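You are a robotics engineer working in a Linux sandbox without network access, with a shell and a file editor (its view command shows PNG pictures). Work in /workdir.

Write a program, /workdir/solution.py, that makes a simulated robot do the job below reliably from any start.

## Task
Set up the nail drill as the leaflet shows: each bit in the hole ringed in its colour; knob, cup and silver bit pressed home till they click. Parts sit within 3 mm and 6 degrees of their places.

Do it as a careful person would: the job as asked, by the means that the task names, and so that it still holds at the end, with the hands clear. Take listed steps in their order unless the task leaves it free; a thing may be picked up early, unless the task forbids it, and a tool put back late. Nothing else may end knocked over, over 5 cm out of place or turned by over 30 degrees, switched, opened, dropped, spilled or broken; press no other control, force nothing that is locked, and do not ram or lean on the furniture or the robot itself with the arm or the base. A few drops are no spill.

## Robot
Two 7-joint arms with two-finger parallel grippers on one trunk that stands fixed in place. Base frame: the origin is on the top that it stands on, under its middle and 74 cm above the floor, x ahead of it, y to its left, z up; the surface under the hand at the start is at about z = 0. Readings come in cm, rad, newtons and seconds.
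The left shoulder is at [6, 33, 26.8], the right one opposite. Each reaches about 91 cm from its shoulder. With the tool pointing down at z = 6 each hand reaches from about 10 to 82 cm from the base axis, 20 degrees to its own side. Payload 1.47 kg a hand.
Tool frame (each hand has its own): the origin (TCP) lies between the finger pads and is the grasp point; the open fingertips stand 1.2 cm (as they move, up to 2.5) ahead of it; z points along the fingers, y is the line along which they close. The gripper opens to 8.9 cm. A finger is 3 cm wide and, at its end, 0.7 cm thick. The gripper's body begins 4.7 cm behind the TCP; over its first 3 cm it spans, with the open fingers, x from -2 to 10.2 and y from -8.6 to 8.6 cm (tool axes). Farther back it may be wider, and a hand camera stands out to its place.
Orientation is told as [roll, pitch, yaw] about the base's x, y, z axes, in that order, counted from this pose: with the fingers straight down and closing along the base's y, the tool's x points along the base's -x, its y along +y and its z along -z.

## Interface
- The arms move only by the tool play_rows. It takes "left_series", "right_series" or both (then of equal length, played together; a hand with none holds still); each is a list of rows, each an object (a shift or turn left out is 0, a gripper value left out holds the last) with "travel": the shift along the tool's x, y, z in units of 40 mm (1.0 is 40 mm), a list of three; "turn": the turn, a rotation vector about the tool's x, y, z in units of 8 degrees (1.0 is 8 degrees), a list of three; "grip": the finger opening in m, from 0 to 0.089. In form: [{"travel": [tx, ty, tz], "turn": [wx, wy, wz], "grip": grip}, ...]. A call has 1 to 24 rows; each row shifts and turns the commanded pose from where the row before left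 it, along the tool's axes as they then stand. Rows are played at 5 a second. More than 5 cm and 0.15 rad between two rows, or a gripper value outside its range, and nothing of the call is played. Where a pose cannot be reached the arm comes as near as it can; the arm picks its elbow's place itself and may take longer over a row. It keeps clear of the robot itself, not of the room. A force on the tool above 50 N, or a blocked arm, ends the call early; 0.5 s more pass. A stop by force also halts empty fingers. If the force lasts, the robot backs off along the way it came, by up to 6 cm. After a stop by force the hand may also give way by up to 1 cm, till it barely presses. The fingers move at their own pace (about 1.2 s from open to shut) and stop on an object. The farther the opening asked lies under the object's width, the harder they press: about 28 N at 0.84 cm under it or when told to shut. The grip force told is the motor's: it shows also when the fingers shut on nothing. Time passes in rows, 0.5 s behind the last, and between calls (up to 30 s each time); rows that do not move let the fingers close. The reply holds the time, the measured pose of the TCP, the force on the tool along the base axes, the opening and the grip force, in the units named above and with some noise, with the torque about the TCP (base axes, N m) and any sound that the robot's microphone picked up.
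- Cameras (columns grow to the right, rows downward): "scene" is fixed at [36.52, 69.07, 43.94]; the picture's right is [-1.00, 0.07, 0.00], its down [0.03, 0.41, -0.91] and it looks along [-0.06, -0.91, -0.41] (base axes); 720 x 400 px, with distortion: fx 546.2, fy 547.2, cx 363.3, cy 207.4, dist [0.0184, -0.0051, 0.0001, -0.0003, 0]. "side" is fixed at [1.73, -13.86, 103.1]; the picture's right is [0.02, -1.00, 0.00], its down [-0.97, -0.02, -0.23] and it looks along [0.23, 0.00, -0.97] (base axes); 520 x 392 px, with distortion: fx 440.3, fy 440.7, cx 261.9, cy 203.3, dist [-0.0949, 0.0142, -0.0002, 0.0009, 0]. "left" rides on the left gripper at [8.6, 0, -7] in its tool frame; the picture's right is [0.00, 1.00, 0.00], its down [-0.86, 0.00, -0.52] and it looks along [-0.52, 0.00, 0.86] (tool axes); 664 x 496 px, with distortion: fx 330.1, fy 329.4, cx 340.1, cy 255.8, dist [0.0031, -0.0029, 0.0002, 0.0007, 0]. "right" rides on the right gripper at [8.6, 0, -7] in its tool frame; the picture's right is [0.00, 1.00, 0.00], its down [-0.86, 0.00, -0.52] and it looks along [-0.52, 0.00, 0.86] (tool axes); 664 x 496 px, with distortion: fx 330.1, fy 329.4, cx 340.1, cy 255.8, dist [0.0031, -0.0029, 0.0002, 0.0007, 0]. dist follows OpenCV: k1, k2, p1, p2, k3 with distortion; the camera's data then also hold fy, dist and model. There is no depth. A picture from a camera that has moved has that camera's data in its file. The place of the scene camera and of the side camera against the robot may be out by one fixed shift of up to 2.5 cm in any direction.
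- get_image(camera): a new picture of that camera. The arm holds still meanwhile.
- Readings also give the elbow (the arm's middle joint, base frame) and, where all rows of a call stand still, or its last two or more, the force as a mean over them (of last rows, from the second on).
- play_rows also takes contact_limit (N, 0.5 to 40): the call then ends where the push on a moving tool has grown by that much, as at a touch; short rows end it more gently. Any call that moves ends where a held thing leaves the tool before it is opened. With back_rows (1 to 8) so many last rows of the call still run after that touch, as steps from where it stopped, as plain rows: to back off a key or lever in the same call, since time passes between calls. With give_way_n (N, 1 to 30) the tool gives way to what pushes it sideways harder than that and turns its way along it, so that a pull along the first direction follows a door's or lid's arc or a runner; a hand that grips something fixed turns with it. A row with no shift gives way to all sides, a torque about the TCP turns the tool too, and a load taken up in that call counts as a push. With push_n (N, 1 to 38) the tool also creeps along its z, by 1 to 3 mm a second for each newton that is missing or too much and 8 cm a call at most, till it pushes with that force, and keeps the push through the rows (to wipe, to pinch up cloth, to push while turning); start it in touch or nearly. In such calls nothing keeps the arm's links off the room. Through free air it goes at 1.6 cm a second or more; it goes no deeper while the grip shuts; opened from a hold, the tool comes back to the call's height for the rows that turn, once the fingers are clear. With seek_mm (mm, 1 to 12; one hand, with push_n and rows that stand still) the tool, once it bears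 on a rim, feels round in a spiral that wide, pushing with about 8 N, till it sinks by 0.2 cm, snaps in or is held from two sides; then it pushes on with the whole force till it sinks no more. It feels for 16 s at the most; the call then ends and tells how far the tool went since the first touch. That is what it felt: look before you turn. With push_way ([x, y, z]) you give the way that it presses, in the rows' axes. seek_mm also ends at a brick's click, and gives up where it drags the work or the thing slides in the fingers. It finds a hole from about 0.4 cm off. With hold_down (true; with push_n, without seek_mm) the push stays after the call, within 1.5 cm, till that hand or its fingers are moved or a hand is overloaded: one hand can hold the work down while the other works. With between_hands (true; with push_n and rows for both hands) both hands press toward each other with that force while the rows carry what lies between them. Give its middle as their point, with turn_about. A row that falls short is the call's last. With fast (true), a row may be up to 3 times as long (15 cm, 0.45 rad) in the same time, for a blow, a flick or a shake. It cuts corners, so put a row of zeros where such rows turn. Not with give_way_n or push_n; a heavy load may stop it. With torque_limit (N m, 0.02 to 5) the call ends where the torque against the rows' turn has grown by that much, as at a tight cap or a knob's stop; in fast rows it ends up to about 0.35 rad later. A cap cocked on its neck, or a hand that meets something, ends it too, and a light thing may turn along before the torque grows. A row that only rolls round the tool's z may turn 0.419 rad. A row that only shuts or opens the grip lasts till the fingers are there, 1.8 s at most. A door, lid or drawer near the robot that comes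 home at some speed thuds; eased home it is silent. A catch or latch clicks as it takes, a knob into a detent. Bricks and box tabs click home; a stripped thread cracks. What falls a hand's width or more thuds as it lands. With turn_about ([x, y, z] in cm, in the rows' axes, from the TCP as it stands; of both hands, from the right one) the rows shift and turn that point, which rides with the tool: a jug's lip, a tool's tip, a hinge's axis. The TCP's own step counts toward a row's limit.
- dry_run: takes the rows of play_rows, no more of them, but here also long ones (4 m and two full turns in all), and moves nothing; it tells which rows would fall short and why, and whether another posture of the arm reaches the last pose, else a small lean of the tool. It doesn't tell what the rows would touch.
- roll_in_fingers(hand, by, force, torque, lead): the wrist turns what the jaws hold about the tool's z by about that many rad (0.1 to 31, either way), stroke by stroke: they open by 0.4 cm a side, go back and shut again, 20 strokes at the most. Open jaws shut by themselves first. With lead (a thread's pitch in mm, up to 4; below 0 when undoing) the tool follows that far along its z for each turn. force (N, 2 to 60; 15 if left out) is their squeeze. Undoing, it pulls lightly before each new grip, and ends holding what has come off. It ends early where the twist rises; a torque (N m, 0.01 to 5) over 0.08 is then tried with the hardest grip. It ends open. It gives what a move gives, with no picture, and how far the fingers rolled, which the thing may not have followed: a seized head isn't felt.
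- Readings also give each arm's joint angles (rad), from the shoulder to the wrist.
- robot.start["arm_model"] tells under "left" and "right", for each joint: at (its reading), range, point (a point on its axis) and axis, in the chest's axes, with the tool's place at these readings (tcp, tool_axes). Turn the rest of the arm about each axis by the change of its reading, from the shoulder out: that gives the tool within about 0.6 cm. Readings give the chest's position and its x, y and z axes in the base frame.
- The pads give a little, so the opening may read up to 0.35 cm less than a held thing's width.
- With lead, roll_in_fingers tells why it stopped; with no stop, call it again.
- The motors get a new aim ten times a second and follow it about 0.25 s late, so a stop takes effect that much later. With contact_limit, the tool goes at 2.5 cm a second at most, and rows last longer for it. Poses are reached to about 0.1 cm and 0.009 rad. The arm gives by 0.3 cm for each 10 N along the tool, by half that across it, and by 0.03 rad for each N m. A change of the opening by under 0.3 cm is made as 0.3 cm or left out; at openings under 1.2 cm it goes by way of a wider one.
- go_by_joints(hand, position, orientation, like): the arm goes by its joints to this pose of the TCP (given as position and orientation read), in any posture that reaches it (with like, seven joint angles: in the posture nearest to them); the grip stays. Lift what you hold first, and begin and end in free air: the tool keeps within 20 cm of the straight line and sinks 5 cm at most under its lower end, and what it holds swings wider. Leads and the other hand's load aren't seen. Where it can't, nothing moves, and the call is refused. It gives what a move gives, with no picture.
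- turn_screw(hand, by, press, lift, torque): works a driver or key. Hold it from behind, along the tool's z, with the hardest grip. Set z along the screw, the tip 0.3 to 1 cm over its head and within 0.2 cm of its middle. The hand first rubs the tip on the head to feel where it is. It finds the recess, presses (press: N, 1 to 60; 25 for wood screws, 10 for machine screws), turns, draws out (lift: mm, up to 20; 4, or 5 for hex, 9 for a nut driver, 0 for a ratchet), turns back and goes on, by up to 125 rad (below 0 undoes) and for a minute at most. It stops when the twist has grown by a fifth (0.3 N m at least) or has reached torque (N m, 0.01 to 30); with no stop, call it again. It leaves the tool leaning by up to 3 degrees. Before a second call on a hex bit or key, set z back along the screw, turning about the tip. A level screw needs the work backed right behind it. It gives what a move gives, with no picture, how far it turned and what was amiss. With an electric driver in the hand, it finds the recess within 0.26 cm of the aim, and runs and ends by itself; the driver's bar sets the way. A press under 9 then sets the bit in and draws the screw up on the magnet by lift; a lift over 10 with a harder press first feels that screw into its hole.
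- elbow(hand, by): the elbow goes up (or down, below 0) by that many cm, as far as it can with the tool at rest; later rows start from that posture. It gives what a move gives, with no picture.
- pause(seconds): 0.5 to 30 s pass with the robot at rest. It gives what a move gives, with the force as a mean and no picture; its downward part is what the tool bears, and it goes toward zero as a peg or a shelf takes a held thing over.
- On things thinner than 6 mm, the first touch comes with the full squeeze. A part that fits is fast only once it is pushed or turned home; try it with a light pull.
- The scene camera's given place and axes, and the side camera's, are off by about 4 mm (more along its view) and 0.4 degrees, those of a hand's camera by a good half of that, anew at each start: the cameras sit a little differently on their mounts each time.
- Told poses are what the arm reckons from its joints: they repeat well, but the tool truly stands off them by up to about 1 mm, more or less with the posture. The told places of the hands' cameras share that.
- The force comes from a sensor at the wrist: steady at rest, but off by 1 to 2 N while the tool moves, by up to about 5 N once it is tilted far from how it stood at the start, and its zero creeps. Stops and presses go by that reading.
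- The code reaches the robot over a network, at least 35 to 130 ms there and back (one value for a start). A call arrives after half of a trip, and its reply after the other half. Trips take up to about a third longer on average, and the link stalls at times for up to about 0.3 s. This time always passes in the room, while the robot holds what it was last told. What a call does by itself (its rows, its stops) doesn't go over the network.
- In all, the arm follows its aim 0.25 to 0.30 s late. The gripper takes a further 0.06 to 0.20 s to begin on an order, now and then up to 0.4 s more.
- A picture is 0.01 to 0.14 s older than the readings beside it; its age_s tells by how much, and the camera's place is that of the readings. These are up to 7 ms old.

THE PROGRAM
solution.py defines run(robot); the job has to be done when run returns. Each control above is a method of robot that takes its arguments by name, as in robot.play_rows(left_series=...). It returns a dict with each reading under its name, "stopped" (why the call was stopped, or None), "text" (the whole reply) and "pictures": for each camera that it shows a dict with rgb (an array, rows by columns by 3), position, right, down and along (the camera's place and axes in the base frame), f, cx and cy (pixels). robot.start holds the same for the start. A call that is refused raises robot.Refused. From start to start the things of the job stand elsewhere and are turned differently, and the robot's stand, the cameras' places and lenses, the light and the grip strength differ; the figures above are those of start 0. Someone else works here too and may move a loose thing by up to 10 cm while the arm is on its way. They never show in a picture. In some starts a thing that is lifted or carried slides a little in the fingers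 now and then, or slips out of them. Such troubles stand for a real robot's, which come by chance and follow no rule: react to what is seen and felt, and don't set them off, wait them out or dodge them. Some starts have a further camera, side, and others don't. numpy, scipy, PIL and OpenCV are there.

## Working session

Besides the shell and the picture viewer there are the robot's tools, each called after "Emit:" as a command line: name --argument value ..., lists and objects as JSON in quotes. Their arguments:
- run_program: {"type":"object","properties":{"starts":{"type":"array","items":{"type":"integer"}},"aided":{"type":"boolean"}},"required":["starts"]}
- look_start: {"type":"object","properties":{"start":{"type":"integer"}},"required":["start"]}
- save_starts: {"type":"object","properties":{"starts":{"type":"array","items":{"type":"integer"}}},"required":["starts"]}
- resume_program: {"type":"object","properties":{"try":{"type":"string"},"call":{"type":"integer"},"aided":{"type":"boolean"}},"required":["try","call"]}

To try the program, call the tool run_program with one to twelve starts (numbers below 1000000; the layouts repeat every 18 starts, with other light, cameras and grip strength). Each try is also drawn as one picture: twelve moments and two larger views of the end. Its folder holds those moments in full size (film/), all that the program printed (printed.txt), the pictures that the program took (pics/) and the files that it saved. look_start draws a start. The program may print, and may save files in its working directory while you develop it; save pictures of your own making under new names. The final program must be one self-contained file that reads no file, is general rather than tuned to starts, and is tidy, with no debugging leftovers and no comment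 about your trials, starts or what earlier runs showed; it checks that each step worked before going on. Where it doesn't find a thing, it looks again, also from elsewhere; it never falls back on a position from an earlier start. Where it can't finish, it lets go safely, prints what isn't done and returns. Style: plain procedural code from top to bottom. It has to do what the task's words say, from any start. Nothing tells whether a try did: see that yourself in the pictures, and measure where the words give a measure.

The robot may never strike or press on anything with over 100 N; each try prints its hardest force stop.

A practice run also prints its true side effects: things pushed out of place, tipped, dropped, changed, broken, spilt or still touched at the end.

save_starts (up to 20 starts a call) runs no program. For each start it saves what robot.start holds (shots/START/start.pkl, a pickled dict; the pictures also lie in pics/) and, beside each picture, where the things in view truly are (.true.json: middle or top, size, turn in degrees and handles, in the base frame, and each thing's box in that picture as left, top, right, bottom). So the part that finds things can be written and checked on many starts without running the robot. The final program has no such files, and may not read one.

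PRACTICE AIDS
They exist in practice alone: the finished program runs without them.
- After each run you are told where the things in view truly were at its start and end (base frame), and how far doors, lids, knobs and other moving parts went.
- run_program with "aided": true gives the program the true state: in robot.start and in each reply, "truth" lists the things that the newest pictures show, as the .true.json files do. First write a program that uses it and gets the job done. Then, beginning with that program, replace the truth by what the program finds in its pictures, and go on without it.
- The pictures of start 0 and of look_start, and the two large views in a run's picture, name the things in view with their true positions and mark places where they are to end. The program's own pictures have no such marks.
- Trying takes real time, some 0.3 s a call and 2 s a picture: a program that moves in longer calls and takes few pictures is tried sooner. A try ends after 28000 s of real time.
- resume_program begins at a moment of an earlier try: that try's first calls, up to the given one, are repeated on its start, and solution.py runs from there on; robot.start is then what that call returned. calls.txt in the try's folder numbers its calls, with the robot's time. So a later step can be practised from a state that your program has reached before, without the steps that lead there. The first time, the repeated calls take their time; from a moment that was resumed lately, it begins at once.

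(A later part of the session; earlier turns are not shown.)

```bash
cd /workdir && cat dev/p2_models.py dev/p6_find.py
```

```text
# ---------------------------------------------------------------- the things

# A thing is made of pieces. A piece is a profile of (radius, height, colour of the band that ends there),
# swept round a rectangular core; it stands as it does in the finished set-up, with its foot at the origin.

def piece(profile, core=(0, 0), at=(0, 0, 0), turn=(0, 0, 0), solid=True, outer=True):
    return dict(profile=profile, core=np.array(core, float), place=frame(at, turn), solid=solid, outer=solid and outer)


def box(length, width, height, rounding, colour, top=None, **where):
    core = (length / 2 - rounding, width / 2 - rounding)
    profile = [(-min(core), 0, ""), (rounding, 0, colour), (rounding, height, colour), (-min(core), height, top or colour)]
    return piece(profile, core, **where)


def mark(at, bands, core=(0, 0)):
    """Flat bands on a top: the radius at which each begins and its colour."""
    ends = [radius for radius, _ in bands[1:]] + [-min(core)]
    profile = [(bands[0][0] + 0.1, 0, ""), (bands[0][0], 0, "")]
    return piece(profile + [(end, 0, colour) for end, (_, colour) in zip(ends, bands)], core, at, solid=False)


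def turned(colour, *outline):
    """A solid of revolution from radii and heights."""
    return piece([(0, outline[0][1], "")] + [(r, z, colour) for r, z in outline] + [(0, outline[-1][1], colour)])


def bit(colour, *head):
    return [turned("steel", (0.09, 0), (0.15, 0.08), (0.15, head[0][1])), turned(colour, *head)]


def sleeve(colour):
    return [piece([(0, 0, ""), (0.53, 0, "hollow")]
                  + [(r, z, colour) for r, z in ((0.65, 0), (0.65, 1.58), (0.57, 1.77), (0.38, 1.88), (0, 1.9))])]


BASE_TOP, BLOCK_TOP = 5.0, 2.0
RECESS, SHAFT, WELL, BRUSH_HOLE = (-3.8, 2.0), (8.55, -3.9), (8.55, 2.4), (-10.0, -4.0)
HOLES = [(x, y) for y in (1.5, -1.5) for x in (-5.8, -2.9, 0.0)]
PEGS = [(x, y) for y in (1.5, -1.5) for x in (2.9, 5.8)]
RACK_SLOTS, RACK_TOP, RACK_DEPTH = [-11.2 + 3.2 * i for i in range(8)], 2.0, 1.4
LEAN = np.radians(32)

SHAPES = {
    "finger": [box(2.92, 3.6, 0.2, 0.27, "dark", at=(0, -1.9, 0)), box(3.15, 3.8, 0.49, 0.33, "dark", at=(0, -1.9, 0.2)),
               box(1.55, 4.5, 0.69, 0.55, "dark", at=(0, -3.04, 0.69))],
    "base": [box(25, 13, BASE_TOP, 0.65, "shade", "white"),
             mark((-0.8, -3.9, BASE_TOP), [(0.01, "dark")], (5.48, 1.48)),
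             mark((*RECESS, BASE_TOP), [(0.1, "shade")], (7.48, 2.48)),
             mark((*WELL, BASE_TOP), [(1.85, "shade")]), mark((*BRUSH_HOLE, BASE_TOP), [(0.65, "dark")]),
             piece([(0.3, 0, ""), (0.3, 1.0, ""), (0, 1.0, "")], at=(*SHAFT, BASE_TOP))],
    "leaflet": [box(42, 31, 0.4, 0.05, "print", at=(0, 8.3, 13.1), turn=X * (np.pi / 2 - LEAN)),
                box(42, 10, 7, 0.05, "", at=(0, 9.5, 0)), box(42, 5, 16, 0.05, "", at=(0, 13.5, 0)),
                box(42, 19, 1, 0.05, "", at=(0, 10, 0))],
    "rack": [box(26, 4.4, RACK_TOP, 0.3, "plank", "wood")]
            + [mark((x, 0, RACK_TOP), [(0.31, "funnel")]) for x in RACK_SLOTS[1:-1]],
    "rest": [box(8, 4, 0.6, 0.1, "grey")]
            + [box(1.1, 3.2, 1.35, 0.05, "", at=(x, 0, 0)) for x in (-3.2, 3.2)],
    "block": [box(15, 5, BLOCK_TOP, 0.3, "slate")]
             + [mark((x, y, BLOCK_TOP), [(0.755, "ring"), (0.333, "hole")]) for x, y in HOLES]
             + [piece([(0.51, 0, ""), (0.51, 1.08, "slate"), (0.36, 1.4, "slate"), (0, 1.4, "grey")],
                      at=(x, y, BLOCK_TOP), outer=False) for x, y in PEGS],
    "hood": [box(15.7, 5.7, 5.5, 0.1, "clear")],
    "green bit": bit("green", (0.4, 2.63), (0.5, 2.8), (0.5, 3.7), (0.42, 4.15), (0.27, 4.5), (0.08, 4.7)),
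    "yellow bit": bit("yellow", (0.45, 2.6), (0.5, 2.72), (0.5, 4.28), (0.43, 4.4)),
    "pink bit": bit("pink", (0.41, 2.63), (0.45, 2.8), (0.45, 3.35), (0.22, 4.22), (0.1, 4.3)),
    "white bit": bit("shade", (0.28, 2.63), (0.36, 2.85), (0.4, 3.42), (0.31, 3.9), (0.07, 4.4)),
    "blue bit": bit("blue", *[(0.55 * np.sin(a), 3.15 - 0.55 * np.cos(a)) for a in np.linspace(0.28, 3.0, 10)]),
    "red bit": bit("red", (0.55, 2.6), (0.6, 2.72), (0.6, 3.6), (0.55, 3.7)),
    "silver bit": bit("steel", (0.3, 2.63), (0.35, 2.75), (0.35, 4.0), (0.28, 4.1)),
    "brush": [turned("magenta", (0.53, 0), (0.6, 0.17), (0.6, 4.58), (0.5, 4.72)), turned("brass", (0.48, 4.72), (0.57, 6.2))],
    "purple sleeve": sleeve("purple"),
    "orange sleeve": sleeve("orange"),
    "knob": [piece([(0, 0, ""), (1.38, 0, "knurl"), (1.38, 1.3, "knurl"), (1.35, 1.5, "rose"), (1.2, 1.65, "rose"),
                    (0, 1.7, "rose")])],
    "cup": [piece([(0, 0, ""), (1.72, 0, "dark"), (1.8, 0.08, "rim"), (1.8, 0.36, "rim"), (1.8, 4.27, "dark"),
                   (1.65, 4.4, "dark"), (1.25, 4.4, "dark"), (0, 4.4, "hole")])],
    "handpiece": [turned("rose", (1.1, 0), (1.2, 0.12), (1.2, 7.8)),
                  piece([(1.2, 7.8, ""), (1.13, 9.0, "dark"), (0.92, 10.35, "dark"), (0.9, 10.4, "")]),
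                  piece([(0.86, 10.4, ""), (0.72, 11.88, "steel"), (0.66, 12, "steel"), (0.29, 12, "steel"),
                         (0.175, 11.88, "funnel"), (0, 11.88, "hole")])],
}

# The colour by which each thing is looked for.
KEYS = {"base": "white", "leaflet": "print", "rack": "wood", "rest": "grey", "block": "slate", "hood": "clear",
        "white bit": "shade", "silver bit": "steel", "brush": "magenta", "knob": "rose", "cup": "dark", "handpiece": "rose"}
KEYS.update({name: name.split()[0] for name in SHAPES if name not in KEYS})
# The ways in which each thing can rest: its tilt in degrees, and its height over the top; first as it is laid out.
RESTS = {name: [(0, 0)] for name in SHAPES}
RESTS.update({name: [(84, 0)] for name in SHAPES if name.endswith("bit")})
RESTS.update({name: [(0, 0), (90, 0), (180, 0)] for name in ("knob", "purple sleeve", "orange sleeve")})
RESTS.update({"red bit": [(90, 0), (81, 0)], "blue bit": [(82.5, 0)], "brush": [(90, 0)], "cup": [(90, 0), (0, 0), (180, 0)],
              "handpiece": [(90, 0.6), (90, 0)]})
BENEATH = {"handpiece": ("rest",)}
TOPS = {"base": BASE_TOP, "block": BLOCK_TOP, "hood": 5.5}
# How far a thing on a level top may be off its first estimate: three shifts and three turns.
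ON_TOP = (1, 1, 0.02, 0, 0, 0.3)
IN_HOLE = (0.2, 0.2, 0.03, 0.06, 0.06, 0)
RACKED = ["green bit", "yellow bit", "pink bit", "brush", "red bit", "blue bit", "white bit", "silver bit"]


def outline(core, radius, step):
    """Points round a rounded rectangle: their share of the core and their outward direction."""
    share, outward = [], []
    corners = np.array([(1, 1), (-1, 1), (-1, -1), (1, -1), (1, 1)])
    arc = 8 if radius > 0.45 else 4 if radius > 0.12 else 1
    for k in range(4):
        angles = np.pi / 2 * (k + np.arange(arc + 1) / arc)
        straight = int(np.ceil(2 * core[k % 2] / step))
        share += [corners[k]] * arc + list(np.linspace(corners[k], corners[k + 1], straight, endpoint=False))
        outward += [(np.cos(a), np.sin(a)) for a in list(angles[:-1]) + [angles[-1]] * straight]
    return np.array(share, float), np.array(outward)


def mesh(part):
    """The faces of a piece and those of its edges that can show in a picture."""
    core, profile = part["core"], part["profile"]
    radius = max(r for r, _, _ in profile)
    step = np.clip((core.max() + radius) / 7, 0.22, 2.0)
    rings, colours = [profile[0][:2]], []
    for (r0, z0, _), (r1, z1, colour) in zip(profile, profile[1:]):
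        count = int(np.hypot(r1 - r0, z1 - z0) / step + 0.999)
        rings += list(np.linspace((r0, z0), (r1, z1), count + 1)[1:])
        colours += [colour] * count
    r, z = np.array(rings).T[..., None, None]
    share, outward = outline(core, radius, step)
    flat = share * np.maximum(core + np.minimum(r, 0), 0) + outward * np.maximum(r, 0)
    corner = apply(part["place"], np.concatenate([flat, z + 0 * flat[..., :1]], -1))
    after = np.roll(corner, -1, 1)
    centre = (corner[1:] + corner[:-1] + after[1:] + after[:-1]) / 4
    area = np.linalg.norm(np.cross(after[1:] - corner[:-1], corner[1:] - after[:-1]), axis=-1) / 2
    side = unit(outward + np.roll(outward, -1, 0)) * np.diff(z, axis=0)
    normal = unit(np.concatenate([side, -np.diff(r, axis=0) + 0 * side[..., :1]], -1)) @ part["place"][:3, :3].T
    colour = np.broadcast_to(np.array(colours)[:, None], area.shape)
    face = np.arange(area.size).reshape(area.shape)
    start = np.vstack([corner[1:-1].reshape(-1, 3), after[:-1].reshape(-1, 3)])
    end = np.vstack([after[1:-1].reshape(-1, 3), after[1:].reshape(-1, 3)])
    one, two = np.r_[face[:-1].ravel(), face.ravel()], np.r_[face[1:].ravel(), np.roll(face, -1, 1).ravel()]
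    centre, normal, colour = centre.reshape(-1, 3), normal.reshape(-1, 3), colour.ravel()
    bend = np.sum(normal[one] * normal[two], 1)
    drawn = (colour[one] != "") | (colour[two] != "")
    sharp = (colour[one] != colour[two]) | (bend < 0.6)
    keep = drawn & (sharp | (bend < 0.9999)) & (np.linalg.norm(end - start, axis=1) > 0.01)
    return dict(centre=centre, normal=normal, colour=colour, area=area.ravel(), edge=(start + end)[keep] / 2,
                along=(end - start)[keep], one=normal[one[keep]], two=normal[two[keep]], sharp=sharp[keep],
                outer=np.full(keep.sum(), part["outer"]))


def kind(name):
    return name.rstrip(" 12")


def model(name):
    """The pieces of a thing joined, with the boxes that hold them and a few points on its skin."""
    models = W.setdefault("models", {})
    if kind(name) not in models:
        parts = SHAPES[kind(name)]
        meshes = [mesh(part) for part in parts]
        joined = {key: np.concatenate([one[key] for one in meshes]) for key in meshes[0]}
        joined["bulk"], owners = [], []
        for part in parts:
            radii, heights = np.array([band[:2] for band in part["profile"]]).T
            owners.append(len(joined["bulk"]) if part["solid"] else 0)
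            if part["solid"]:
                size = (*(2 * (part["core"] + radii.max())), np.ptp(heights))
                joined["bulk"].append((part["place"] @ frame(Z * heights.min()), size, radii.max()))
        joined["slabs"] = [slab(*bulk) for bulk in joined["bulk"]]
        joined["edge owner"] = np.repeat(owners, [len(one["edge"]) for one in meshes])
        joined["face owner"] = np.repeat(owners, [len(one["centre"]) for one in meshes])
        joined["skin"] = joined["edge"][np.linspace(0, len(joined["edge"]) - 1, 80).astype(int)]
        joined["middle"] = (joined["centre"].min(0) + joined["centre"].max(0)) / 2
        joined["reach"] = np.linalg.norm(joined["edge"] - joined["middle"], axis=1).max()
        models[kind(name)] = joined
    return models[kind(name)]


# ---------------------------------------------------------------- finding by colour

# Each colour against the table's, as logarithms: brightness, red over green, blue over green; then their spreads.
COLOURS = {
    "white": (0.65, -0.43, 0.44, 0.22, 0.07, 0.08), "shade": (0.25, -0.33, 0.37, 0.35, 0.11, 0.11),
    "dark": (-0.65, -0.4, 0.48, 0.33, 0.17, 0.12), "hole": (-1.0, -0.35, 0.45, 0.5, 0.25, 0.25),
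    "grey": (-0.1, -0.44, 0.5, 0.3, 0.08, 0.07), "clear": (0.15, -0.36, 0.46, 0.16, 0.08, 0.06),
    "steel": (0.2, -0.35, 0.4, 0.35, 0.11, 0.12), "rose": (0.2, -0.13, 0.41, 0.35, 0.08, 0.08),
    "wood": (0.22, -0.25, 0.13, 0.25, 0.05, 0.07), "brass": (0.0, -0.22, -0.42, 0.3, 0.08, 0.17),
    "blue": (-0.1, -0.78, 1.0, 0.35, 0.2, 0.17), "green": (-0.3, -1.15, 0.02, 0.35, 0.25, 0.12),
    "red": (-0.25, 0.55, 0.37, 0.35, 0.17, 0.13), "purple": (-0.1, -0.05, 1.05, 0.35, 0.12, 0.2),
    "yellow": (0.2, -0.3, -0.6, 0.3, 0.08, 0.22), "pink": (0.15, 0.04, 0.57, 0.35, 0.11, 0.1),
    "orange": (-0.1, 0.15, -0.16, 0.33, 0.06, 0.08), "knurl": (-1.0, -0.15, 0.3, 0.35, 0.2, 0.2),
    "slate": (-0.3, -0.46, 0.51, 0.33, 0.08, 0.07), "magenta": (-0.05, 0.22, 0.64, 0.33, 0.13, 0.1),
    "print": (0.45, -0.4, 0.38, 0.4, 0.07, 0.08), "rust": (-0.65, 0.28, -0.35, 0.3, 0.06, 0.1),
    "plank": (0.0, -0.17, 0.08, 0.25, 0.05, 0.06), "umber": (-0.7, -0.13, -0.08, 0.25, 0.05, 0.08)}
IN_SHADE = {"orange": "rust", "plank": "umber"}
RINGS = ["green", "yellow", "pink", "blue", "white", "red"]


def shades(view):
    """The picture as brightness and two tints, counted from the table's colour."""
    if "shades" not in view:
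        logs = np.log(cv2.GaussianBlur(view["rgb"].astype(np.float32), (0, 0), 0.7) + 3)
        few = logs[::4, ::4].reshape(-1, 3)
        red, blue = few[:, 0] - few[:, 1], few[:, 1] - few[:, 2]
        table = few[(red > 0.25) & (red < 0.8) & (blue > 0.3) & (blue < 0.9) & (few[:, 0] > 3.8)]
        if len(table) > 0.04 * len(few):
            depth = table[:, 0] - table[:, 2]
            low, high = np.percentile(depth, (40, 90))
            W["table colour"][view["hand"]] = np.median(table[(depth >= low) & (depth <= high)], 0)
        logs -= W["table colour"].get(view["hand"], np.log(np.float32([126, 80, 46])))
        view["shades"] = np.dstack([logs.mean(2), logs[..., 0] - logs[..., 1], logs[..., 2] - logs[..., 1]])
    return view["shades"]


def likeness(view, colour):
    """How much each pixel looks like a colour, from 0 to 1."""
    if colour not in view:
        bright, red, blue = np.moveaxis(shades(view), 2, 0)
        if colour == "table":
            sheen = np.clip((blue - red) / 0.62, 0, 1)
            off = ((red + 0.28 * sheen) / 0.04) ** 2 + ((blue - 0.34 * sheen) / 0.05) ** 2
            off += ((bright - 0.4 * sheen) / np.where(bright < 0, np.float32(0.45), np.float32(0.2))) ** 2
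            view["off table"] = off + 5 * sheen ** 2
            view[colour] = 1 / (1 + (off / 16) ** 2)
        elif colour == "ring":
            view[colour] = np.max([likeness(view, one) for one in RINGS], 0)
        else:
            likeness(view, "table")
            mean, spread = np.split(np.float32(COLOURS[colour]), 2)
            bright = np.clip(mean[0], bright, bright + view.get("shadow", 0))
            off = sum(((plane - m) / s) ** 2 for plane, m, s in zip((bright, red, blue), mean, spread))
            view[colour] = 1 / (1 + (off / 8) ** 2) / (1 + np.exp(np.clip((off - view["off table"]) / 3, -20, 20)))
    return view[colour]


def cover(view, slabs, balls=None, grow=0.0):
    """The pixels in which slabs or balls show."""
    height, width = view["free"].shape
    pixels = np.dstack(np.meshgrid(np.arange(1.5, width, 4), np.arange(1.5, height, 4))).reshape(-1, 2)
    eye, points = view["camera"][:3, 3], on_level(view, pixels, -0.5)
    hit = blocked(points, eye, slabs, grow).any(1)
    if balls is not None:
        towards = unit(points - eye) @ (balls[0] - eye).T
        hit |= ((towards > 0) & (np.sum((balls[0] - eye) ** 2, 1) - towards ** 2 < balls[1] ** 2)).any(1)
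    return cv2.resize(hit.reshape(height // 4, -1).astype(np.float32), (width, height)) > 0.25


def open_pixels(view, skip=()):
    """The pixels in which neither the robot nor a known thing shows."""
    if "covers" not in view:
        balls = [arm_balls(hand, link_poses(hand, view["q"][hand]))[0] for hand in (view["hand"], other_hand(view["hand"]))]
< truncated 62 characters >alls[1]]), np.r_[ARM_BALLS[:17, 4], ARM_BALLS[:, 4]] + 0.5), 0.2)
        view["no arm"] = view["free"] * ~arms
        view["covers"] = {None: (None, cover(view, view["other hand"], grow=0.4))}
    taken = view["covers"][None][1]
    for name, pose in W["at"].items():
        if name not in skip:
            if view["covers"].get(name, (None,))[0] is not pose:
                view["covers"][name] = pose, cover(view, slabs_of(name, pose), grow=0.05)
            taken = taken | view["covers"][name][1]
    return view["no arm"] * ~taken


def probes(name):
    """A few points of a thing's faces and edges, spread evenly over each colour."""
    shape = model(name)
    if "probes" not in shape:
        dice, faces = np.random.default_rng(0), []
        colours = [colour for colour in sorted(set(shape["colour"])) if colour in COLOURS or colour == "ring"]
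        share = np.array([shape["area"][shape["colour"] == colour].sum() for colour in colours]) ** 0.6
        for colour, count in zip(colours, (150 * share / share.sum() + 1).astype(int)):
            running = np.cumsum(shape["area"] * (shape["colour"] == colour))
            faces += list(np.searchsorted(running, (np.arange(count) + dice.random(count)) / count * running[-1]))
        bend = np.linalg.norm(shape["one"] - shape["two"], axis=1)
        running = np.cumsum(np.linalg.norm(shape["along"], axis=1) * bend * shape["outer"])
        edges = np.searchsorted(running, (np.arange(110) + dice.random(110)) / 110 * running[-1])
        shape["probes"] = np.array(faces), edges
    return shape["probes"]


def agreement(view, name, poses, usable, others=None):
    """How well a thing at each pose explains the colours in and around it, and how much of it is in sight.

    A thing that stands among others is hidden by their slabs; else all that is not usable counts as hidden.
    """
    shape, (faces, edges) = model(name), probes(name)
    eye = apply(inv(poses), view["camera"][None, :3, 3])
    facing = np.clip(np.sum(unit(eye - shape["centre"][faces]) * shape["normal"][faces], 2), 0, 0.8) ** 1.5
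    pixels = project(view, apply(poses, shape["centre"][faces]))
    shown = [True, True]
    for i, (points, owners) in enumerate(((shape["centre"][faces], shape["face owner"][faces]),
                                          (shape["edge"][edges], shape["edge owner"][edges]))):
        if len(poses) == 1 or name in RACKED:
            shown[i] = ~self_hidden(name, np.tile(points, (len(poses), 1)), np.tile(owners, len(poses)),
                                    np.repeat(eye[:, 0], len(points), 0)).reshape(len(poses), -1)
    facing *= shown[0]
    if others is None:
        weight = facing * sample(usable, pixels)
    else:
        weight = facing * sample(view["no arm"], pixels) * ~hidden(view, apply(poses[0], shape["centre"][faces]), others)
    inside = np.zeros(facing.shape)
    for colour in set(shape["colour"][faces]):
        these = shape["colour"][faces] == colour
        looks = [sample(likeness(view, one), pixels[:, these]) for one in {colour, IN_SHADE.get(colour, colour)}]
        inside[:, these] = np.max(looks, 0, initial=0.45 * (colour == "steel"))
    sight = unit(eye - shape["edge"][edges])
    one, two = (np.sum(sight * shape[side][edges], 2, keepdims=True) for side in ("one", "two"))
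    outward = shape["one"][edges] * np.abs(two) + shape["two"][edges] * np.abs(one) + 1e-6
    outward = unit(outward - sight * np.sum(outward * sight, 2, keepdims=True))
    gap = 0.04 * shape["reach"] ** 0.5 + 2.5 * np.linalg.norm(eye, axis=2, keepdims=True) / view["focal"][0]
    pixels = project(view, apply(poses, shape["edge"][edges] + gap * outward))
    rim = ((one * two)[..., 0] < 0.02) * shown[1] * sample(usable, pixels)
    ground = [sample(likeness(view, one), pixels) for one in ["table"] + [KEYS[one] for one in BENEATH.get(name, ())]]
    outside = 0.6 * (1 - sample(likeness(view, KEYS[kind(name)]), pixels)) + 0.4 * np.max(ground, 0)
    inside = np.sum(weight * inside, 1) / (weight.sum(1) + 0.03 * facing.sum(1) + 1e-9)
    outside = (np.sum(rim * outside, 1) + 1.7) / (rim.sum(1) + 2)
    return inside * outside ** 1.5, weight.sum(1) / (facing.sum(1) + 1e-9)


def resting_poses(name):
    """The ways in which a thing can lie on a level top."""
    shape, poses = model(name), []
    for tilt, lift in RESTS[kind(name)]:
        pose = frame(turn=X * np.radians(tilt))
        middle, lowest = apply(pose, shape["middle"]), apply(pose, shape["edge"])[:, 2].min()
        poses.append(shifted(pose, (-middle[0], -middle[1], lift - lowest)))
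    return poses


def spin(poses, centres, angles):
    """Poses turned about upright axes through the centres."""
    turn = np.tile(np.eye(4), (len(angles), 1, 1))
    turn[:, :3, :3] = rot(angles[:, None] * Z)
    return shifted(turn @ shifted(poses, -centres), centres)


def best_pose_at(view, name, rest, seed, usable):
    """A random search for the pose that best explains the picture around a pixel of the thing's key colour."""
    shape, dice = model(name), W["dice"]
    faces = probes(name)[0]
    keyed = apply(rest, shape["centre"][faces[shape["colour"][faces] == KEYS[kind(name)]]])
    count = int(np.clip(60 * shape["reach"], 100, 700))
    anchors = keyed[dice.integers(len(keyed), size=count)]
    places = on_level(view, np.tile(seed, (count, 1)), anchors[:, 2])
    poses = shifted(spin(np.tile(rest, (count, 1, 1)), anchors, dice.uniform(0, 2 * np.pi, count)), places - anchors)
    shift, turn = 0.25 * shape["reach"] ** 0.7, 0.25
    for count in range(7):
        if count in (3, 5) and name in RACKED:
            head = np.tile(apply(poses[0], keyed.mean(0)), (90, 1))
            poses = np.concatenate([poses, spin(np.tile(poses[0], (90, 1, 1)), head, np.arange(90) * np.pi / 45)])
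        score, seen = agreement(view, name, poses, usable)
        best = np.argsort(-score * np.minimum(seen + 0.4, 1))[:12]
        poses = poses[np.r_[best, best[dice.integers(1 + dice.integers(12, size=120))]]]
        noise = dice.normal(0, 1, (len(poses), 3)) * (np.arange(len(poses)) >= 12)[:, None]
        poses = shifted(spin(poses, apply(poses, [shape["middle"]])[:, 0], noise[:, 2] * turn), noise * (shift, shift, 0))
        shift, turn = 0.65 * shift, 0.65 * turn
    return poses[0], score[best[0]]


def scale_at(view, point):
    """Pixels to the centimetre at a point."""
    return view["focal"][0] / max(3.0, (point - view["camera"][:3, 3]) @ view["camera"][:3, 2])


def middle_of(name, pose):
    return apply(pose, model(name)["middle"])


def judge(views, name, pose, skip, among=False):
    """How well a pose agrees with the colours of each picture, and how well each shows it."""
    scores, weights, middle = np.zeros(len(views)), np.zeros(len(views)), middle_of(name, pose)
    others = occluders(skip) if among else None
    for i, view in enumerate(views):
        scale = scale_at(view, middle)
        if np.all(np.abs(project(view, middle) - view["centre"]) < view["centre"] + 0.5 * scale * model(name)["reach"]):
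            score, seen = agreement(view, name, pose[None], open_pixels(view, skip), others)
            scores[i], weights[i] = score[0], seen[0] ** 2 * (scale / 8) ** 3
    return scores, weights


def rest_under(handpiece):
    return frame(apply(handpiece, Z * 4.6) * (1, 1, 0), Z * np.arctan2(handpiece[1, 2], handpiece[0, 2]))


def is_on_rest(handpiece):
    return 1.5 < handpiece[2, 3] < 2.5


def rest_seen(views, handpiece):
    """How clearly the grey rest shows on either side of the lying handpiece."""
    strips = apply(rest_under(handpiece), [(x, y, 0.6) for x in np.linspace(-3.4, 3.4, 9) for y in (-1.7, 1.7)])
    grey, shown = 0.05, 0.1
    for view in views:
        pixels = project(view, strips)
        weight = sample(open_pixels(view, ("handpiece", "rest")), pixels) * ~hidden(view, strips, slabs_of("handpiece", handpiece))
        grey, shown = grey + weight @ sample(likeness(view, "grey"), pixels), shown + weight.sum()
    return grey / shown


def centred_on_wood(views, rack):
    """The rack moved along its length to where its top covers most of the wood that the pictures show."""
    along = np.arange(-25, 25.1, 0.25)
    top, wood = apply(rack, [(x, y, RACK_TOP) for x in along for y in (-1.2, 0, 1.2)]), np.zeros(3 * len(along))
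    for view in views:
        wood += sample((likeness(view, "wood") - 0.3) * open_pixels(view, ["rack"] + RACKED), project(view, top))
    covered = np.convolve(wood.reshape(-1, 3).sum(1), np.ones(105), "same") - 0.2 * np.abs(along)
    return rack @ frame(X * along[covered[48:-48].argmax() + 48])


def weigh(views, name, pose, skip, among=False, slack=ON_TOP, axes=None, tries=1):
    """A pose bettered by its edges, and a score for how well it explains the pictures."""
    weights = judge(views, name, pose, skip, among)[1]
    best = [views[i] for i in np.argsort(-weights)[:3] if weights[i] > 0.2 * weights.max()]
    span = int(np.clip(0.5 * scale_at(best[0], pose[:3, 3]), 5, 12)) if best else 5
    found, start = [], centred_on_wood(best, pose) if name == "rack" else pose
    for _ in range(tries):
        fitted, borne, _ = fit(best, name, start, slack, axes, others=occluders(skip), spans=(span, 4, 3, 2))
        scores, weights = judge(views, name, fitted, skip, among)
        found.append((scores @ weights / (weights.sum() + 0.1) * (0.2 + 0.8 * borne), fitted))
        score, pose = max(found, key=lambda one: one[0])
        if borne > 0.8 and pose is fitted or score < 0.1:
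            break
        x, y, yaw = W["dice"].normal(0, (0.25, 0.25, 0.06))
        start = shifted(spin(pose[None], middle_of(name, pose)[None], np.array([yaw]))[0], (x, y, 0))
    if name == "handpiece" and best:
        grey = rest_seen(best, pose)
        score *= 0.3 + min(grey, 0.75) if is_on_rest(pose) else 0.9 - 0.7 * grey
    W["borne"] = borne  #DEV
    return score, pose


def reversed_pose(name, pose):
    """The thing in the same place with its ends swapped."""
    return spin(pose[None], middle_of(name, pose)[None], np.array([np.pi]))[0]


def on_table(view, pose, name, usable):
    """Whether the picture shows table all round a thing."""
    angles = np.arange(40) * 2.4
    spread = np.linspace(1.0, 4.0, 40) + model(name)["reach"]
    ring = middle_of(name, pose) * (1, 1, 0) + spread[:, None] * np.c_[np.cos(angles), np.sin(angles), 0 * angles]
    weight = sample(usable, project(view, ring))
    return weight @ sample(likeness(view, "table"), project(view, ring)) > 0.2 * weight.sum()


def guesses_on_top(view, name, skip, near, radius, top=None):
    """Poses of a thing that rests on the table or on the top of another, one for each patch of its key colour."""
    level = W["at"][top][2, 3] + TOPS[top] if top else 0.0
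    shape, usable = model(name), open_pixels(view, skip + (("base", top) if top else ()))
    ground = on_level(view, np.dstack(np.meshgrid(*[np.arange(0.0, n, 2) for n in usable.shape[::-1]])), level + 1)
    size = np.ptp(shape["centre"][shape["colour"] == KEYS[kind(name)]], axis=0).min().clip(0.8, 6)
    scale = scale_at(view, ground[len(ground) // 3, ground.shape[1] // 2])
    keyed = np.maximum(likeness(view, KEYS[kind(name)]), likeness(view, "knurl") if name == "knob" and name in W["last seen"] else 0)
    strength = cv2.GaussianBlur((keyed * usable)[::2, ::2], (0, 0), 0.1 * size * scale)
    strength *= (np.linalg.norm(ground[..., :2] - near[:2], axis=2) < radius + shape["reach"]) & within_reach(ground)
    strength *= strength > 0.25
    strength *= 0.1 + cv2.blur(likeness(view, "table")[::2, ::2], (int(scale * (1 + shape["reach"])) | 1,) * 2)
    if top:
        strength *= gaps(ground, slabs_of(top, W["at"][top])[:1]) < 1.1
    for _ in range(6):
        row, column = np.unravel_index(strength.argmax(), strength.shape)
        if not strength[row, column]:
            return
        strength *= np.linalg.norm(ground - ground[row, column], axis=2) > 0.5 + 0.7 * shape["reach"]
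        for rest in resting_poses(name)[:None if name in W["last seen"] else 1]:
            pose, score = best_pose_at(view, name, shifted(rest, Z * level), 2.0 * np.array([column, row]), usable)
            if score > 0.15 if top else score > 0.25 and on_table(view, pose, name, usable):
                yield pose
                if name in ("base", "block") or is_lying(pose) and name not in RACKED:
                    yield reversed_pose(name, pose)


def search_rack(views, name, slots=RACK_SLOTS, least=0.33):
    """The pose of a part that stands in one of the rack's slots; None if it is not seen there."""
    found = [(least, None)]
    for x in slots:
        mouth = W["at"]["rack"] @ frame((x, 0, RACK_TOP))
        pose = shifted(mouth, -Z * RACK_DEPTH)
        taken = any(np.linalg.norm(one[:2, 3] - mouth[:2, 3]) < 1 for other, one in W["at"].items() if other != name)
        if not taken and judge(views, name, pose, (name,), True)[0].max() > least / 2:
            found.append(weigh(views, name, pose, (name,), True, IN_HOLE, mouth))
    W["found"] = found  #DEV
    log("  rack", name, np.round([one[0] for one in found[1:]], 2))  #DEV
    return max(found, key=lambda one: one[0])[1]


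def search(views, name, fresh=1, near=np.zeros(3), radius=np.inf, least=0.33, loyalty=1.08):
    """The pose of a thing that is looked for in the newest pictures and judged in all; None if it is not seen."""
    skip = (name,) + BENEATH.get(kind(name), ())
    found = [(least + 0.05 * (name == "silver bit" and name not in W["at"]), None)]
    if name in W["at"]:
        among = lowest_point(name, W["at"][name]) > 1.5
        known = [weigh(views, name, W["at"][name], skip, among, tries=14)]
        if name == "block" or is_lying(W["at"][name]) and name not in RACKED:
            known.append(weigh(views, name, reversed_pose(name, known[0][1]), skip, among, tries=3))
        found += [(loyalty * score, pose) for score, pose in known]
    lost = W["last seen"].get(name)
    tops = [top for top in TOPS if lost is not None and lost[2] > 4 and top in W["at"] and top != name
            and gaps(lost * (1, 1, 0), slabs_of("base", W["at"]["base"])) < 12]
    for view in views[-fresh:]:
        for top in [None] + tops:
            for pose in guesses_on_top(view, name, skip, near, radius, top):
                if all(one != name or np.linalg.norm(spot - middle_of(name, pose)) > 2.5 for one, spot in W["mistaken"]):
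                    score, pose = weigh(views, name, pose, skip, bool(top), tries=4 if np.isfinite(radius) or name in BENEATH else 1)
                    found.append((score - 0.08 * bool(top), pose))
    W["found"] = found  #DEV
    return max(found, key=lambda one: one[0])[1]


def within_reach(points):
    """Whether points lie within the arms' reach and on this side of the wall."""
    near = np.linalg.norm(np.abs(points[..., :2]) - (6, 33), axis=-1) < 95
    return near & (gaps(points, W["walls"]) > -2) if "leaflet" in W["at"] else near
```

```bash
cd /workdir && cat dev/p7_survey.py dev/p8_work.py
```

```text
# ---------------------------------------------------------------- the survey

GROUND = np.stack(np.meshgrid(np.arange(-12, 100, 2.0), np.arange(-86, 87, 2.0), [0.5]), -1)[:, :, 0]
LOOSE = ["rack", "block", "handpiece", "hood", "cup", "knob", "purple sleeve 1", "purple sleeve 2",
         "orange sleeve 1", "orange sleeve 2"]


def calibrate(hand, views):
    """Finds how a hand's camera truly sits from where the fingers show at several openings."""
    free = np.ones_like(views[0]["free"])
    free[410:] = 0
    tries = []
    for x in (-0.3, 0, 0.3):
        for y in (-0.2, 0, 0.2):
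            camera = shifted(W["told mount"][hand], (x, y, 0))
            sights = [({**view, "camera": camera, "free": free, "other hand": []}, "finger", pose)
                      for view in views for pose in finger_poses(view["width"])]
            motion, borne, _ = align(sights, (0.25, 0.25, 0.3, 0.002, 0.002, 0.002), camera, spans=(8, 6, 4, 3, 2))
            tries.append((borne, inv(motion) @ camera))
    borne, mount = max(tries, key=lambda one: one[0])
    if borne > 0.5:
        W["mount"][hand] = mount
    log("calib", hand, round(borne, 2), (inv(W["told mount"][hand]) @ W["mount"][hand])[:3, 3])  #DEV


def wall(side, distance):
    return slab(frame((distance + 20) * side, Z * np.arctan2(side[1], side[0])), (40, 400, 200))


def find_leaflet(views):
    """The leaflet stands behind the drill's base and faces the same way."""
    dice, base = W["dice"], W["at"]["base"]
    guess, spread = np.array([[0, 22, 0.0]]), np.array([10, 7, 0.15])
    for _ in range(7):
        tries = np.vstack([guess, guess[dice.integers(len(guess), size=300)] + dice.normal(0, spread, (300, 3))])
        poses = np.array([base @ frame((x, y, 0), Z * yaw) for x, y, yaw in tries])
        scores, seen = np.array([agreement(view, "leaflet", poses, open_pixels(view)) for view in views]).transpose(1, 0, 2)
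        score = np.sum(scores * seen, 0) / (seen.sum(0) + 0.2)
        guess, spread = tries[np.argsort(-score)[:10]], 0.6 * spread
    pose, borne, total = fit(views, "leaflet", poses[score.argmax()], ON_TOP, others=occluders(), spans=(10, 6, 4, 3))
    log("leaflet", round(score.max(), 2), round(borne, 2), round(total), pp(pose))  #DEV
    return pose if score.max() > 0.4 and borne > 0.3 else None


def take_stock(views):
    """Notes which parts of the table the pictures show sharply; the wall stands at its edge behind the leaflet."""
    for view in views:
        pixels = project(view, GROUND)
        shown = sample(open_pixels(view), pixels) > 0.99
        distance = np.linalg.norm(GROUND - view["camera"][:3, 3], axis=2)
        W["unseen"] *= np.where(shown, np.clip(distance / 70, 0, 1) ** 3, 1)
        W["table"] |= ndimage.binary_opening(shown & (sample(likeness(view, "table"), pixels) > 0.7), np.ones((3, 3)))
    back = max((X, Y, -Y), key=lambda side: side @ W["at"]["base"][:3, 1])
    edge = np.max(GROUND[W["table"]] @ back, initial=0)
    W["walls"] = [wall(back, max(edge, apply(W["at"]["leaflet"], (0, 15, 0)) @ back))]


def place_at(name, pose):
    """Notes where a thing stands; what sits in or on it goes along."""
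    if name in W["at"]:
        for part, holder in W["in"].items():
            if holder == name and part in W["at"]:
                place_at(part, pose @ inv(W["at"][name]) @ W["at"][part])
    W["at"][name] = pose


def found_at(name, pose, holder=None):
    """Notes where a thing was seen, and what bears it."""
    place_at(name, spun_like(name, pose, W["at"].get(name, pose)))
    W["in"].pop(name, None)
    if holder:
        W["in"][name] = holder
    if name == "handpiece" and is_on_rest(pose):
        W["at"]["rest"] = rest_under(pose)


def identify(names, fresh):
    """Looks for the things that are not yet known in the newest pictures."""
    for name in names:
        pose = None if name in W["at"] else search(W["views"], name, fresh)
        if pose is not None:
            log("found", name, round(max(one[0] for one in W["found"]), 2), pp(pose))  #DEV
            found_at(name, pose)


def look_over(hand, eyes, target, extra=0.0):
    """Takes a picture of the target from the handiest of several places; tells whether one was in reach."""
    tools = np.concatenate([viewpoints(hand, eye, target) for eye in eyes])
    if not stand_at(hand, tools, np.repeat(extra + np.zeros(len(eyes)), 12)):
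        return False
    W["views"] = W["views"][-7:] + [look(hand)]
    return True


def find_station():
    """Finds the drill's base and the leaflet from high up, where nothing on the table can be in the way."""
    W["walls"] = [slab(frame((60, 0, 0)), (80, 300, 28)), wall(X, 70)]
    W["walls"] += [wall(SIDE[hand] * Y, 47) for hand in HANDS if SIDE[hand] * W["tool"][hand][1, 3] < 37]
    for hand in HANDS:
        move(hand, (shifted(W["tool"][hand], Z * max(1, 40 - W["tool"][hand][2, 3])), 4))
        views = [look(hand)]
        for width in (5, 2):
            set_width(hand, width)
            views.append(look(hand))
        set_width(hand, OPEN)
        calibrate(hand, views)
    order = sorted(HANDS, key=lambda hand: SIDE[hand] * W["tool"][hand][1, 3])
    for count, (eye, target) in enumerate((((33, 20, 48), (33, 16, 0)), ((40, 16, 48), (52, 14, 0)),
                                           ((36, 30, 46), (42, 38, 0)), ((26, 14, 46), (26, 4, 0)))):
        for hand in order:
            look_over(hand, [np.multiply(eye, (1, SIDE[hand], 1))], np.multiply(target, (1, SIDE[hand], 1)))
        if count and W["views"]:
            W["at"].clear()
            identify(["base"], len(W["views"]))
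            leaflet = find_leaflet(W["views"]) if W["at"] else None
            if leaflet is not None:
                W["at"]["leaflet"] = leaflet
                return take_stock(W["views"])
    raise Trouble("the drill's base and the leaflet were not found")


def hunt(names, near, spread):
    """Looks at the parts of the table that have not been seen sharply, until the things are found."""
    for count in range(20):
        if count in (0, 5, 12) and "rack" in W["at"] and (set(names) & set(RACKED)) - set(W["at"]):
            inspect_rack({0: 0.5, 5: -0.7, 12: 0.2}[count])
        missing = [name for name in names if name not in W["at"]]
        if not missing:
            return
        if count == 10:
            W["last seen"].update(dict.fromkeys(missing, near))
        slabs = obstacles()
        chance = W["unseen"] * (gaps(GROUND, slabs) > 0.5) * within_reach(GROUND) * np.where(W["table"], 1, 0.5)
        chance = chance / (1 + (np.linalg.norm(GROUND[..., :2] - near[:2], axis=2) / spread) ** 4)
        target = GROUND.reshape(-1, 3)[(ndimage.gaussian_filter(chance, 3) * chance ** 0.3).argmax()]
        patch = np.linalg.norm(GROUND - target, axis=2) < 12
        eyes = target + np.array([(x, y, z) for x in (-13, 0, 13) for y in (-13, 0, 13) for z in (27, 36)])
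        gain = np.array([chance[patch] @ ~blocked(GROUND[patch], eye, slabs).any(1) for eye in eyes])
        log("hunt", missing, target)  #DEV
        for hand in sorted(HANDS, key=lambda hand: -SIDE[hand] * target[1]):
            if not W["held"].get(hand):
                park(other_hand(hand))
                if look_over(hand, eyes, target, 4 * (1 - gain / (gain.max() + 1e-12)) + 0.05 * eyes[:, 2]):
                    take_stock(W["views"][-1:])
                    identify(missing, 1)
                    break
        W["unseen"][np.linalg.norm(GROUND - target, axis=2) < 7] *= 0.3


def find_parking(hand):
    """Takes a hand up and out to its own side, where it will wait whenever it is idle."""
    spots = np.multiply([(22, 50, 38), (28, 42, 40), (30, 35, 42), (32, 28, 44)], (1, SIDE[hand], 1))
    tools = np.array([frame(spot, rot(Z * yaw) @ TOOL_DOWN) for spot in spots for yaw in np.arange(8) * np.pi / 4])
    if not stand_at(hand, tools, np.repeat(np.arange(len(spots)), 8)):
        raise Trouble(f"the {hand} arm cannot get out of the way")
    W["park"][hand] = W["q"][hand]


def idle_posture(hand, work):
    """How an arm waits while the other works at a place; if that is by its column, its shoulder turns away."""
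    q = W["park"][hand]
    turned_away = np.array([1.9, -0.35, -2.0, 1.1, 0, 1.8, q[6]])
    near = np.linalg.norm((work - W["arm"][hand]["point"][0])[:2]) < 19
    return turned_away if near and gaps(robot_balls(hand, turned_away)[0], W["walls"]).min() > 8 else q


def has_way(hand, goal):
    return arm_room(hand, goal, TRUNK)[0] > 2 and route(hand, goal) is not None


def park(hand, work=np.zeros(3)):
    """Takes an idle arm out of the way; the other one gives room if need be."""
    goal, other = idle_posture(hand, work), other_hand(hand)
    if not has_way(hand, goal):
        travel(other, W["park"][other])
    travel(hand, goal)


def carry(hand, goal):
    """Takes a held part to a posture; the other arm makes way first if it can or must."""
    other = other_hand(hand)
    if has_way(other, W["park"][other]) or not has_way(hand, goal):
        park(other)
    travel(hand, goal)


def look_closely(target, sides, distance):
    """A picture of a place from one of the given sides, by whichever hand gets there."""
    eyes = [target + distance * unit(side + Z * rise) for rise in (1.3, 2.5) for side in sides]
    for hand in sorted(HANDS, key=lambda hand: -SIDE[hand] * target[1]):
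        if not W["held"].get(hand):
            park(other_hand(hand))
            extra = [9 * blocked([target], eye, occluders(), -1).any() + 0.1 * eye[2] for eye in eyes]
            if look_over(hand, eyes, target, np.array(extra)):
                return True
    return False


def inspect_rack(slant=0.0):
    """Looks at the rack from both its sides and notes what stands in it."""
    views = []
    for side in (1, -1):
        rack = W["at"]["rack"]
        if look_closely(apply(rack, Z * 3), [side * rack[:3, 1] + slant * rack[:3, 0]], 24):
            views.append(W["views"][-1])
            pose = search(views, "rack", near=rack[:3, 3], radius=11)
            if pose is not None:
                found_at("rack", pose)
            take_stock(views[-1:])
    for name in RACKED:
        pose = None if name in W["in"] else search_rack(views or W["views"], name)
        if pose is not None:
            found_at(name, pose, "rack")


def survey():
    """Finds every part."""
    find_station()
    for hand in HANDS:
        find_parking(hand)
    identify(LOOSE, len(W["views"]))
    hunt(["rack"], W["at"]["base"][:3, 3], 40)
    if "rack" in W["at"]:
        inspect_rack()
    identify(LOOSE, 2)
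    identify(RACKED, len(W["views"]))
    hunt(LOOSE + RACKED, W["at"]["base"][:3, 3], 40)


# ---------------------------------------------------------------- choosing a grip

# Where each part is held: the height on it, how far the fingertips reach past that, and its width there.
GRIPS = {"block": (1.7, 0.55, 5.0), "hood": (4.4, 1.2, 5.7), "knob": (1.05, 0.55, 2.76), "cup": (3.3, 1.0, 3.6),
         "handpiece": (6.3, 0.8, 2.4), "brush": (4.1, 0.8, 1.2), "purple sleeve": (1.45, 0.5, 1.3),
         "orange sleeve": (1.45, 0.5, 1.3), "green bit": (3.3, 0.6, 1.0), "yellow bit": (3.6, 0.75, 1.0),
         "pink bit": (3.05, 0.6, 0.9), "white bit": (3.25, 0.65, 0.8), "silver bit": (3.45, 0.7, 0.7),
         "red bit": (3.2, 0.6, 1.2), "blue bit": (3.15, 0.65, 1.1)}
PAD, GAPE, LET_GO = 3.1, 1.6, 0.7


def seat(holder, spot, mouth, depth, hole=True, click=False):
    """Where a part belongs: in a hole of its holder or over a peg, whose mouth is at the given height."""
    return dict(holder=holder, foot=frame((*spot, mouth - depth)), depth=depth, hole=hole, click=click)


def home(place):
    return W["at"][place["holder"]] @ place["foot"]


def spins(name, count=16):
    """The turns about its own axis that leave a part the same."""
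    count = {"block": 1, "hood": 2}.get(name, count)
    return np.array([frame(turn=Z * 2 * np.pi * i / count) for i in range(count)])


def spun_like(name, pose, like):
    """The same placing of a part, turned about its axis to be as near as can be to another."""
    turn = inv(pose) @ like
    angle = np.arctan2(turn[1, 0] - turn[0, 1], turn[0, 0] + turn[1, 1])
    step = {"base": 2 * np.pi, "block": 2 * np.pi, "hood": np.pi, "rack": np.pi}.get(name, 1e-6)
    return pose @ frame(turn=Z * step * np.round(angle / step))


def is_lying(pose):
    return abs(pose[2, 2]) < 0.7


def lowest_point(name, pose):
    return apply(pose, model(name)["edge"])[:, 2].min()


def ways_to_hold(name, pose, makeshift):
    """Tool poses in a part's own frame, what each costs, and the poses of the part that they may be applied to.

    Makeshift holds are for a part that is hemmed in: at the pads' edge, or askew, so that it turns as the fingers shut.
    """
    height, deep, width = GRIPS[kind(name)]
    holds, costs = [], []

    def add(height, tilt, along, deep, flip, cost):
        for twist in (-0.7, -0.35, 0.35, 0.7) if makeshift and is_lying(pose) and width < 2 else (0,):
            slant = frame(Z * height, X * twist) @ frame(turn=Y * (np.pi - tilt))
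            holds.append(slant @ frame((-along, 0, deep - fingertip(width)), Z * flip))
            costs.append(cost + 8 * abs(twist))

    if pose[2, 2] > 0.7:
        for tilt in np.radians([-22, 22, -35, 35] if makeshift else [0, -15, 15, -30, 30, -45]):
            for flip in (0, np.pi) if name == "block" else (0,):
                add(height + 0.7 * abs(tilt) * makeshift, tilt, -np.sign(tilt) * makeshift, deep, flip, 4 * abs(tilt))
    if pose[2, 2] < -0.7:
        for tilt in np.radians([135, 225]):
            add(0.3 * height, tilt, 0, 0.5 * deep, 0, 1)
    if holds:
        return np.array(holds), np.array(costs), pose @ spins(name)
    pose = axis_frame(pose[:3, 3], pose[:3, 2])
    above = apply(pose, Z * height)[2] - lowest_point(name, pose) - (0.3 if width > 2 else 0.05)
    deep = min(deep, 0.65 * above)
    for lean in np.radians([-45, -30, -18, -8, 8, 16, 24, 32, 40, 48, 56]):
        sine = abs(np.sin(lean))
        inset = (above + 0.33 * (sine + np.cos(lean) - 1) - deep * np.cos(lean)) / sine
        along, tilt = np.sign(lean) * (min(inset, 2.2) - PAD / 2), np.arccos(pose[2, 2]) - lean
        for flip in (0, np.pi) if inset > 0.4 else ():
            add(height, tilt, along, deep, flip, 0.5 * (flip == 0))
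            if lean < -0.2 and not name.endswith("bit"):
                add(height / 3, tilt, along, deep, flip, 2)
            if inset > 1.1 and width < 2:
                add(height, tilt, np.sign(lean) * (0.6 - PAD / 2), deep, flip, 1.5)
    return np.array(holds), np.array(costs), pose[None]


def best_paths(hand, paths, width, slabs, extra, work=np.zeros(3)):
    """The cost, the path and the first posture of the best path in each row; those that have failed cost more."""
    cost = hand_costs(paths.reshape(-1, *paths.shape[2:]), width, slabs).reshape(paths.shape[:2]) + extra
    for tool in W["failed"][hand]:
        off = np.linalg.norm((paths[:, :, 1] - tool)[..., :3, :] * (1, 1, 1, 0.15), axis=(2, 3))
        cost += 3 * np.exp(-(off / 0.6) ** 2)
    q, fits = np.zeros((*cost.shape, 7)), np.isfinite(cost)
    if fits.any():
        strain, q[fits] = postures(hand, paths[fits], slabs, idle_posture(other_hand(hand), work))
        cost[fits] += strain
    rows, best = np.arange(len(cost)), cost.argmin(1)
    return cost[rows, best], paths[rows, best], q[rows, best]


def pick_paths(poses, holds):
    """For each hold and each pose of a part: the tool above it, and at it.

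    The hand comes aslant from a lying part's foot, and to a part on the table by one of the columns.
    """
    tools, upright = poses[None] @ holds[:, None], poses[0, 2, 2] > 0.7
    by_column = gaps(poses[0, :3, 3] * (1, 1, 0) + 4 * Z, KEEP_OUT) < 5 and not (upright and poses[0, 2, 3] > 0.2)
    aslant = (holds[:, 2, 2] > 0.4)[:, None, None] & is_lying(poses[0]) | by_column
    return np.stack([shifted(tools, 4.5 * np.where(aslant, -tools[..., :3, 2], poses[0, :3, 2] if upright else Z)), tools], 2)


def short_by(name, holds, place):
    """How far short of its seat a part has to be let go, for the fingers to stay clear."""
    corners = [(x, 0, fingertip(GRIPS[kind(name)][2]) - 0.33) for x in (0.33 - PAD / 2, PAD / 2 - 0.33)]
    lowest = apply(holds, corners)[..., 2].min(1) - 0.33
    return np.maximum(0, place["depth"] * place["hole"] + 0.25 - lowest)


def plan_placing(hand, name, holds, place):
    """For each hold, the best way down to the seat: cost, tool poses and first posture."""
    short = short_by(name, holds, place)
    heights = np.c_[0 * short + place["depth"] + (5.5 if name == "hood" else 4.5), short]
    paths = shifted(np.repeat((home(place) @ spins(name)[None] @ holds[:, None])[:, :, None], 2, 2),
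                    heights[:, None, :, None] * home(place)[:3, 2])
    extra = np.where(short > place["depth"] - 0.45, np.inf, 2 * short)
    watcher = unit((W["arm"][other_hand(hand)]["point"][0] - home(place)[:3, 3])[:2])
    askew = 1 - np.abs(paths[:, :, 0, :2, 1] @ watcher)
    eyes, mouth = (paths[:, :, 1] @ W["mount"][hand])[..., :3, 3], apply(home(place), Z * (place["depth"] + 0.4))
    blind = blocked(eyes.reshape(-1, 3), mouth, occluders((name,))).any(1).reshape(askew.shape)
    return best_paths(hand, paths, GRIPS[kind(name)][2] + LET_GO, obstacles((name,)), extra[:, None] + askew + blind)


def plan_fetch(name, pose, place, makeshift=False):
    """The hand, the hold and the opening with which a part can both be taken and be brought to its seat."""
    (holds, costs, poses), width = ways_to_hold(name, pose, makeshift), GRIPS[kind(name)][2]
    ways, slabs, plans = pick_paths(poses, holds), obstacles((name,)), []
    tools = ways[:, :, 1].reshape(-1, 4, 4)
    for opening in (width + GAPE, width + GAPE / 2):
        free = hand_gaps(tools, width, slabs)[1] > 0.03
        if makeshift:
            free &= hand_gaps(tools, opening, slabs_of(name, pose))[1] > 0.03
        extra = np.where(free.reshape(ways.shape[:2]), costs[:, None], np.inf) + 1.5 * (opening < width + GAPE)
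        for hand in HANDS:
            cost, paths, q = best_paths(hand, ways, opening, slabs, extra, pose[:3, 3])
            fits = np.isfinite(cost)
            if place and fits.any():
                cost[fits] += plan_placing(hand, name, holds[fits], place)[0]
            best = cost.argmin()
            plans.append(dict(cost=cost[best], hand=hand, hold=holds[best], path=paths[best], q=q[best], opening=opening))
        if min(plan["cost"] for plan in plans) < 5 or gaps(middle_of(name, pose), slabs) > 6:
            break
    return min(plans, key=lambda plan: plan["cost"])


def plan_aside(hand, name, place):
    """The way down to a bare spot of the table where the held part can be left and then be taken for its seat."""
    hold, slabs, dice = inv(W["held"][hand][1]), obstacles((name,)), W["dice"]
    room = gaps(GROUND, slabs) - model(name)["reach"]
    bare = ndimage.binary_erosion(W["table"], iterations=2 + int(model(name)["reach"] / 2)) & (room > 4)
    liking = np.minimum(room, 14) - 0.3 * np.linalg.norm(GROUND - (35, 0, 0), axis=2) + dice.normal(0, 3, room.shape)
    spots = GROUND[bare][np.argsort(-liking[bare])[:8]] * (1, 1, 0)
    rests = {is_lying(rest): rest for rest in resting_poses(name)[::-1] if lowest_point(name, rest) < 0.1 and rest[2, 2] > -0.7}
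    rest = min((rest @ roll for rest in rests.values() for roll in spins(name, 72)), key=lambda rest: (rest @ hold)[2, 2])
    rest = rest if (rest @ hold)[2, 2] < -0.45 else np.eye(4)
    poses = np.array([frame(spot, Z * yaw) @ rest for spot in spots for yaw in np.arange(8) * np.pi / 4])
    plans = []
    if len(poses):
        balls = hand_balls(GRIPS[kind(name)][2] + LET_GO)
        tools = shifted(poses @ hold, Z * np.clip(np.max(balls[:, 3] - apply(rest @ hold, balls[:, :3])[:, 2]), 0.15, 0.6))
        paths = np.stack([shifted(tools, 4.5 * Z), tools], 1)[:, None]
        cost, paths, q = best_paths(hand, paths, GRIPS[kind(name)][2] + LET_GO, slabs, 0)
        for i in np.argsort(cost + dice.random(len(cost)))[:min(12, np.isfinite(cost).sum())]:
            plans.append(dict(cost=cost[i] + plan_fetch(name, poses[i], place)["cost"], path=paths[i], q=q[i]))
            if plans[-1]["cost"] < 4:
                break
    return min(plans, key=lambda plan: plan["cost"], default=dict(cost=np.inf))
```

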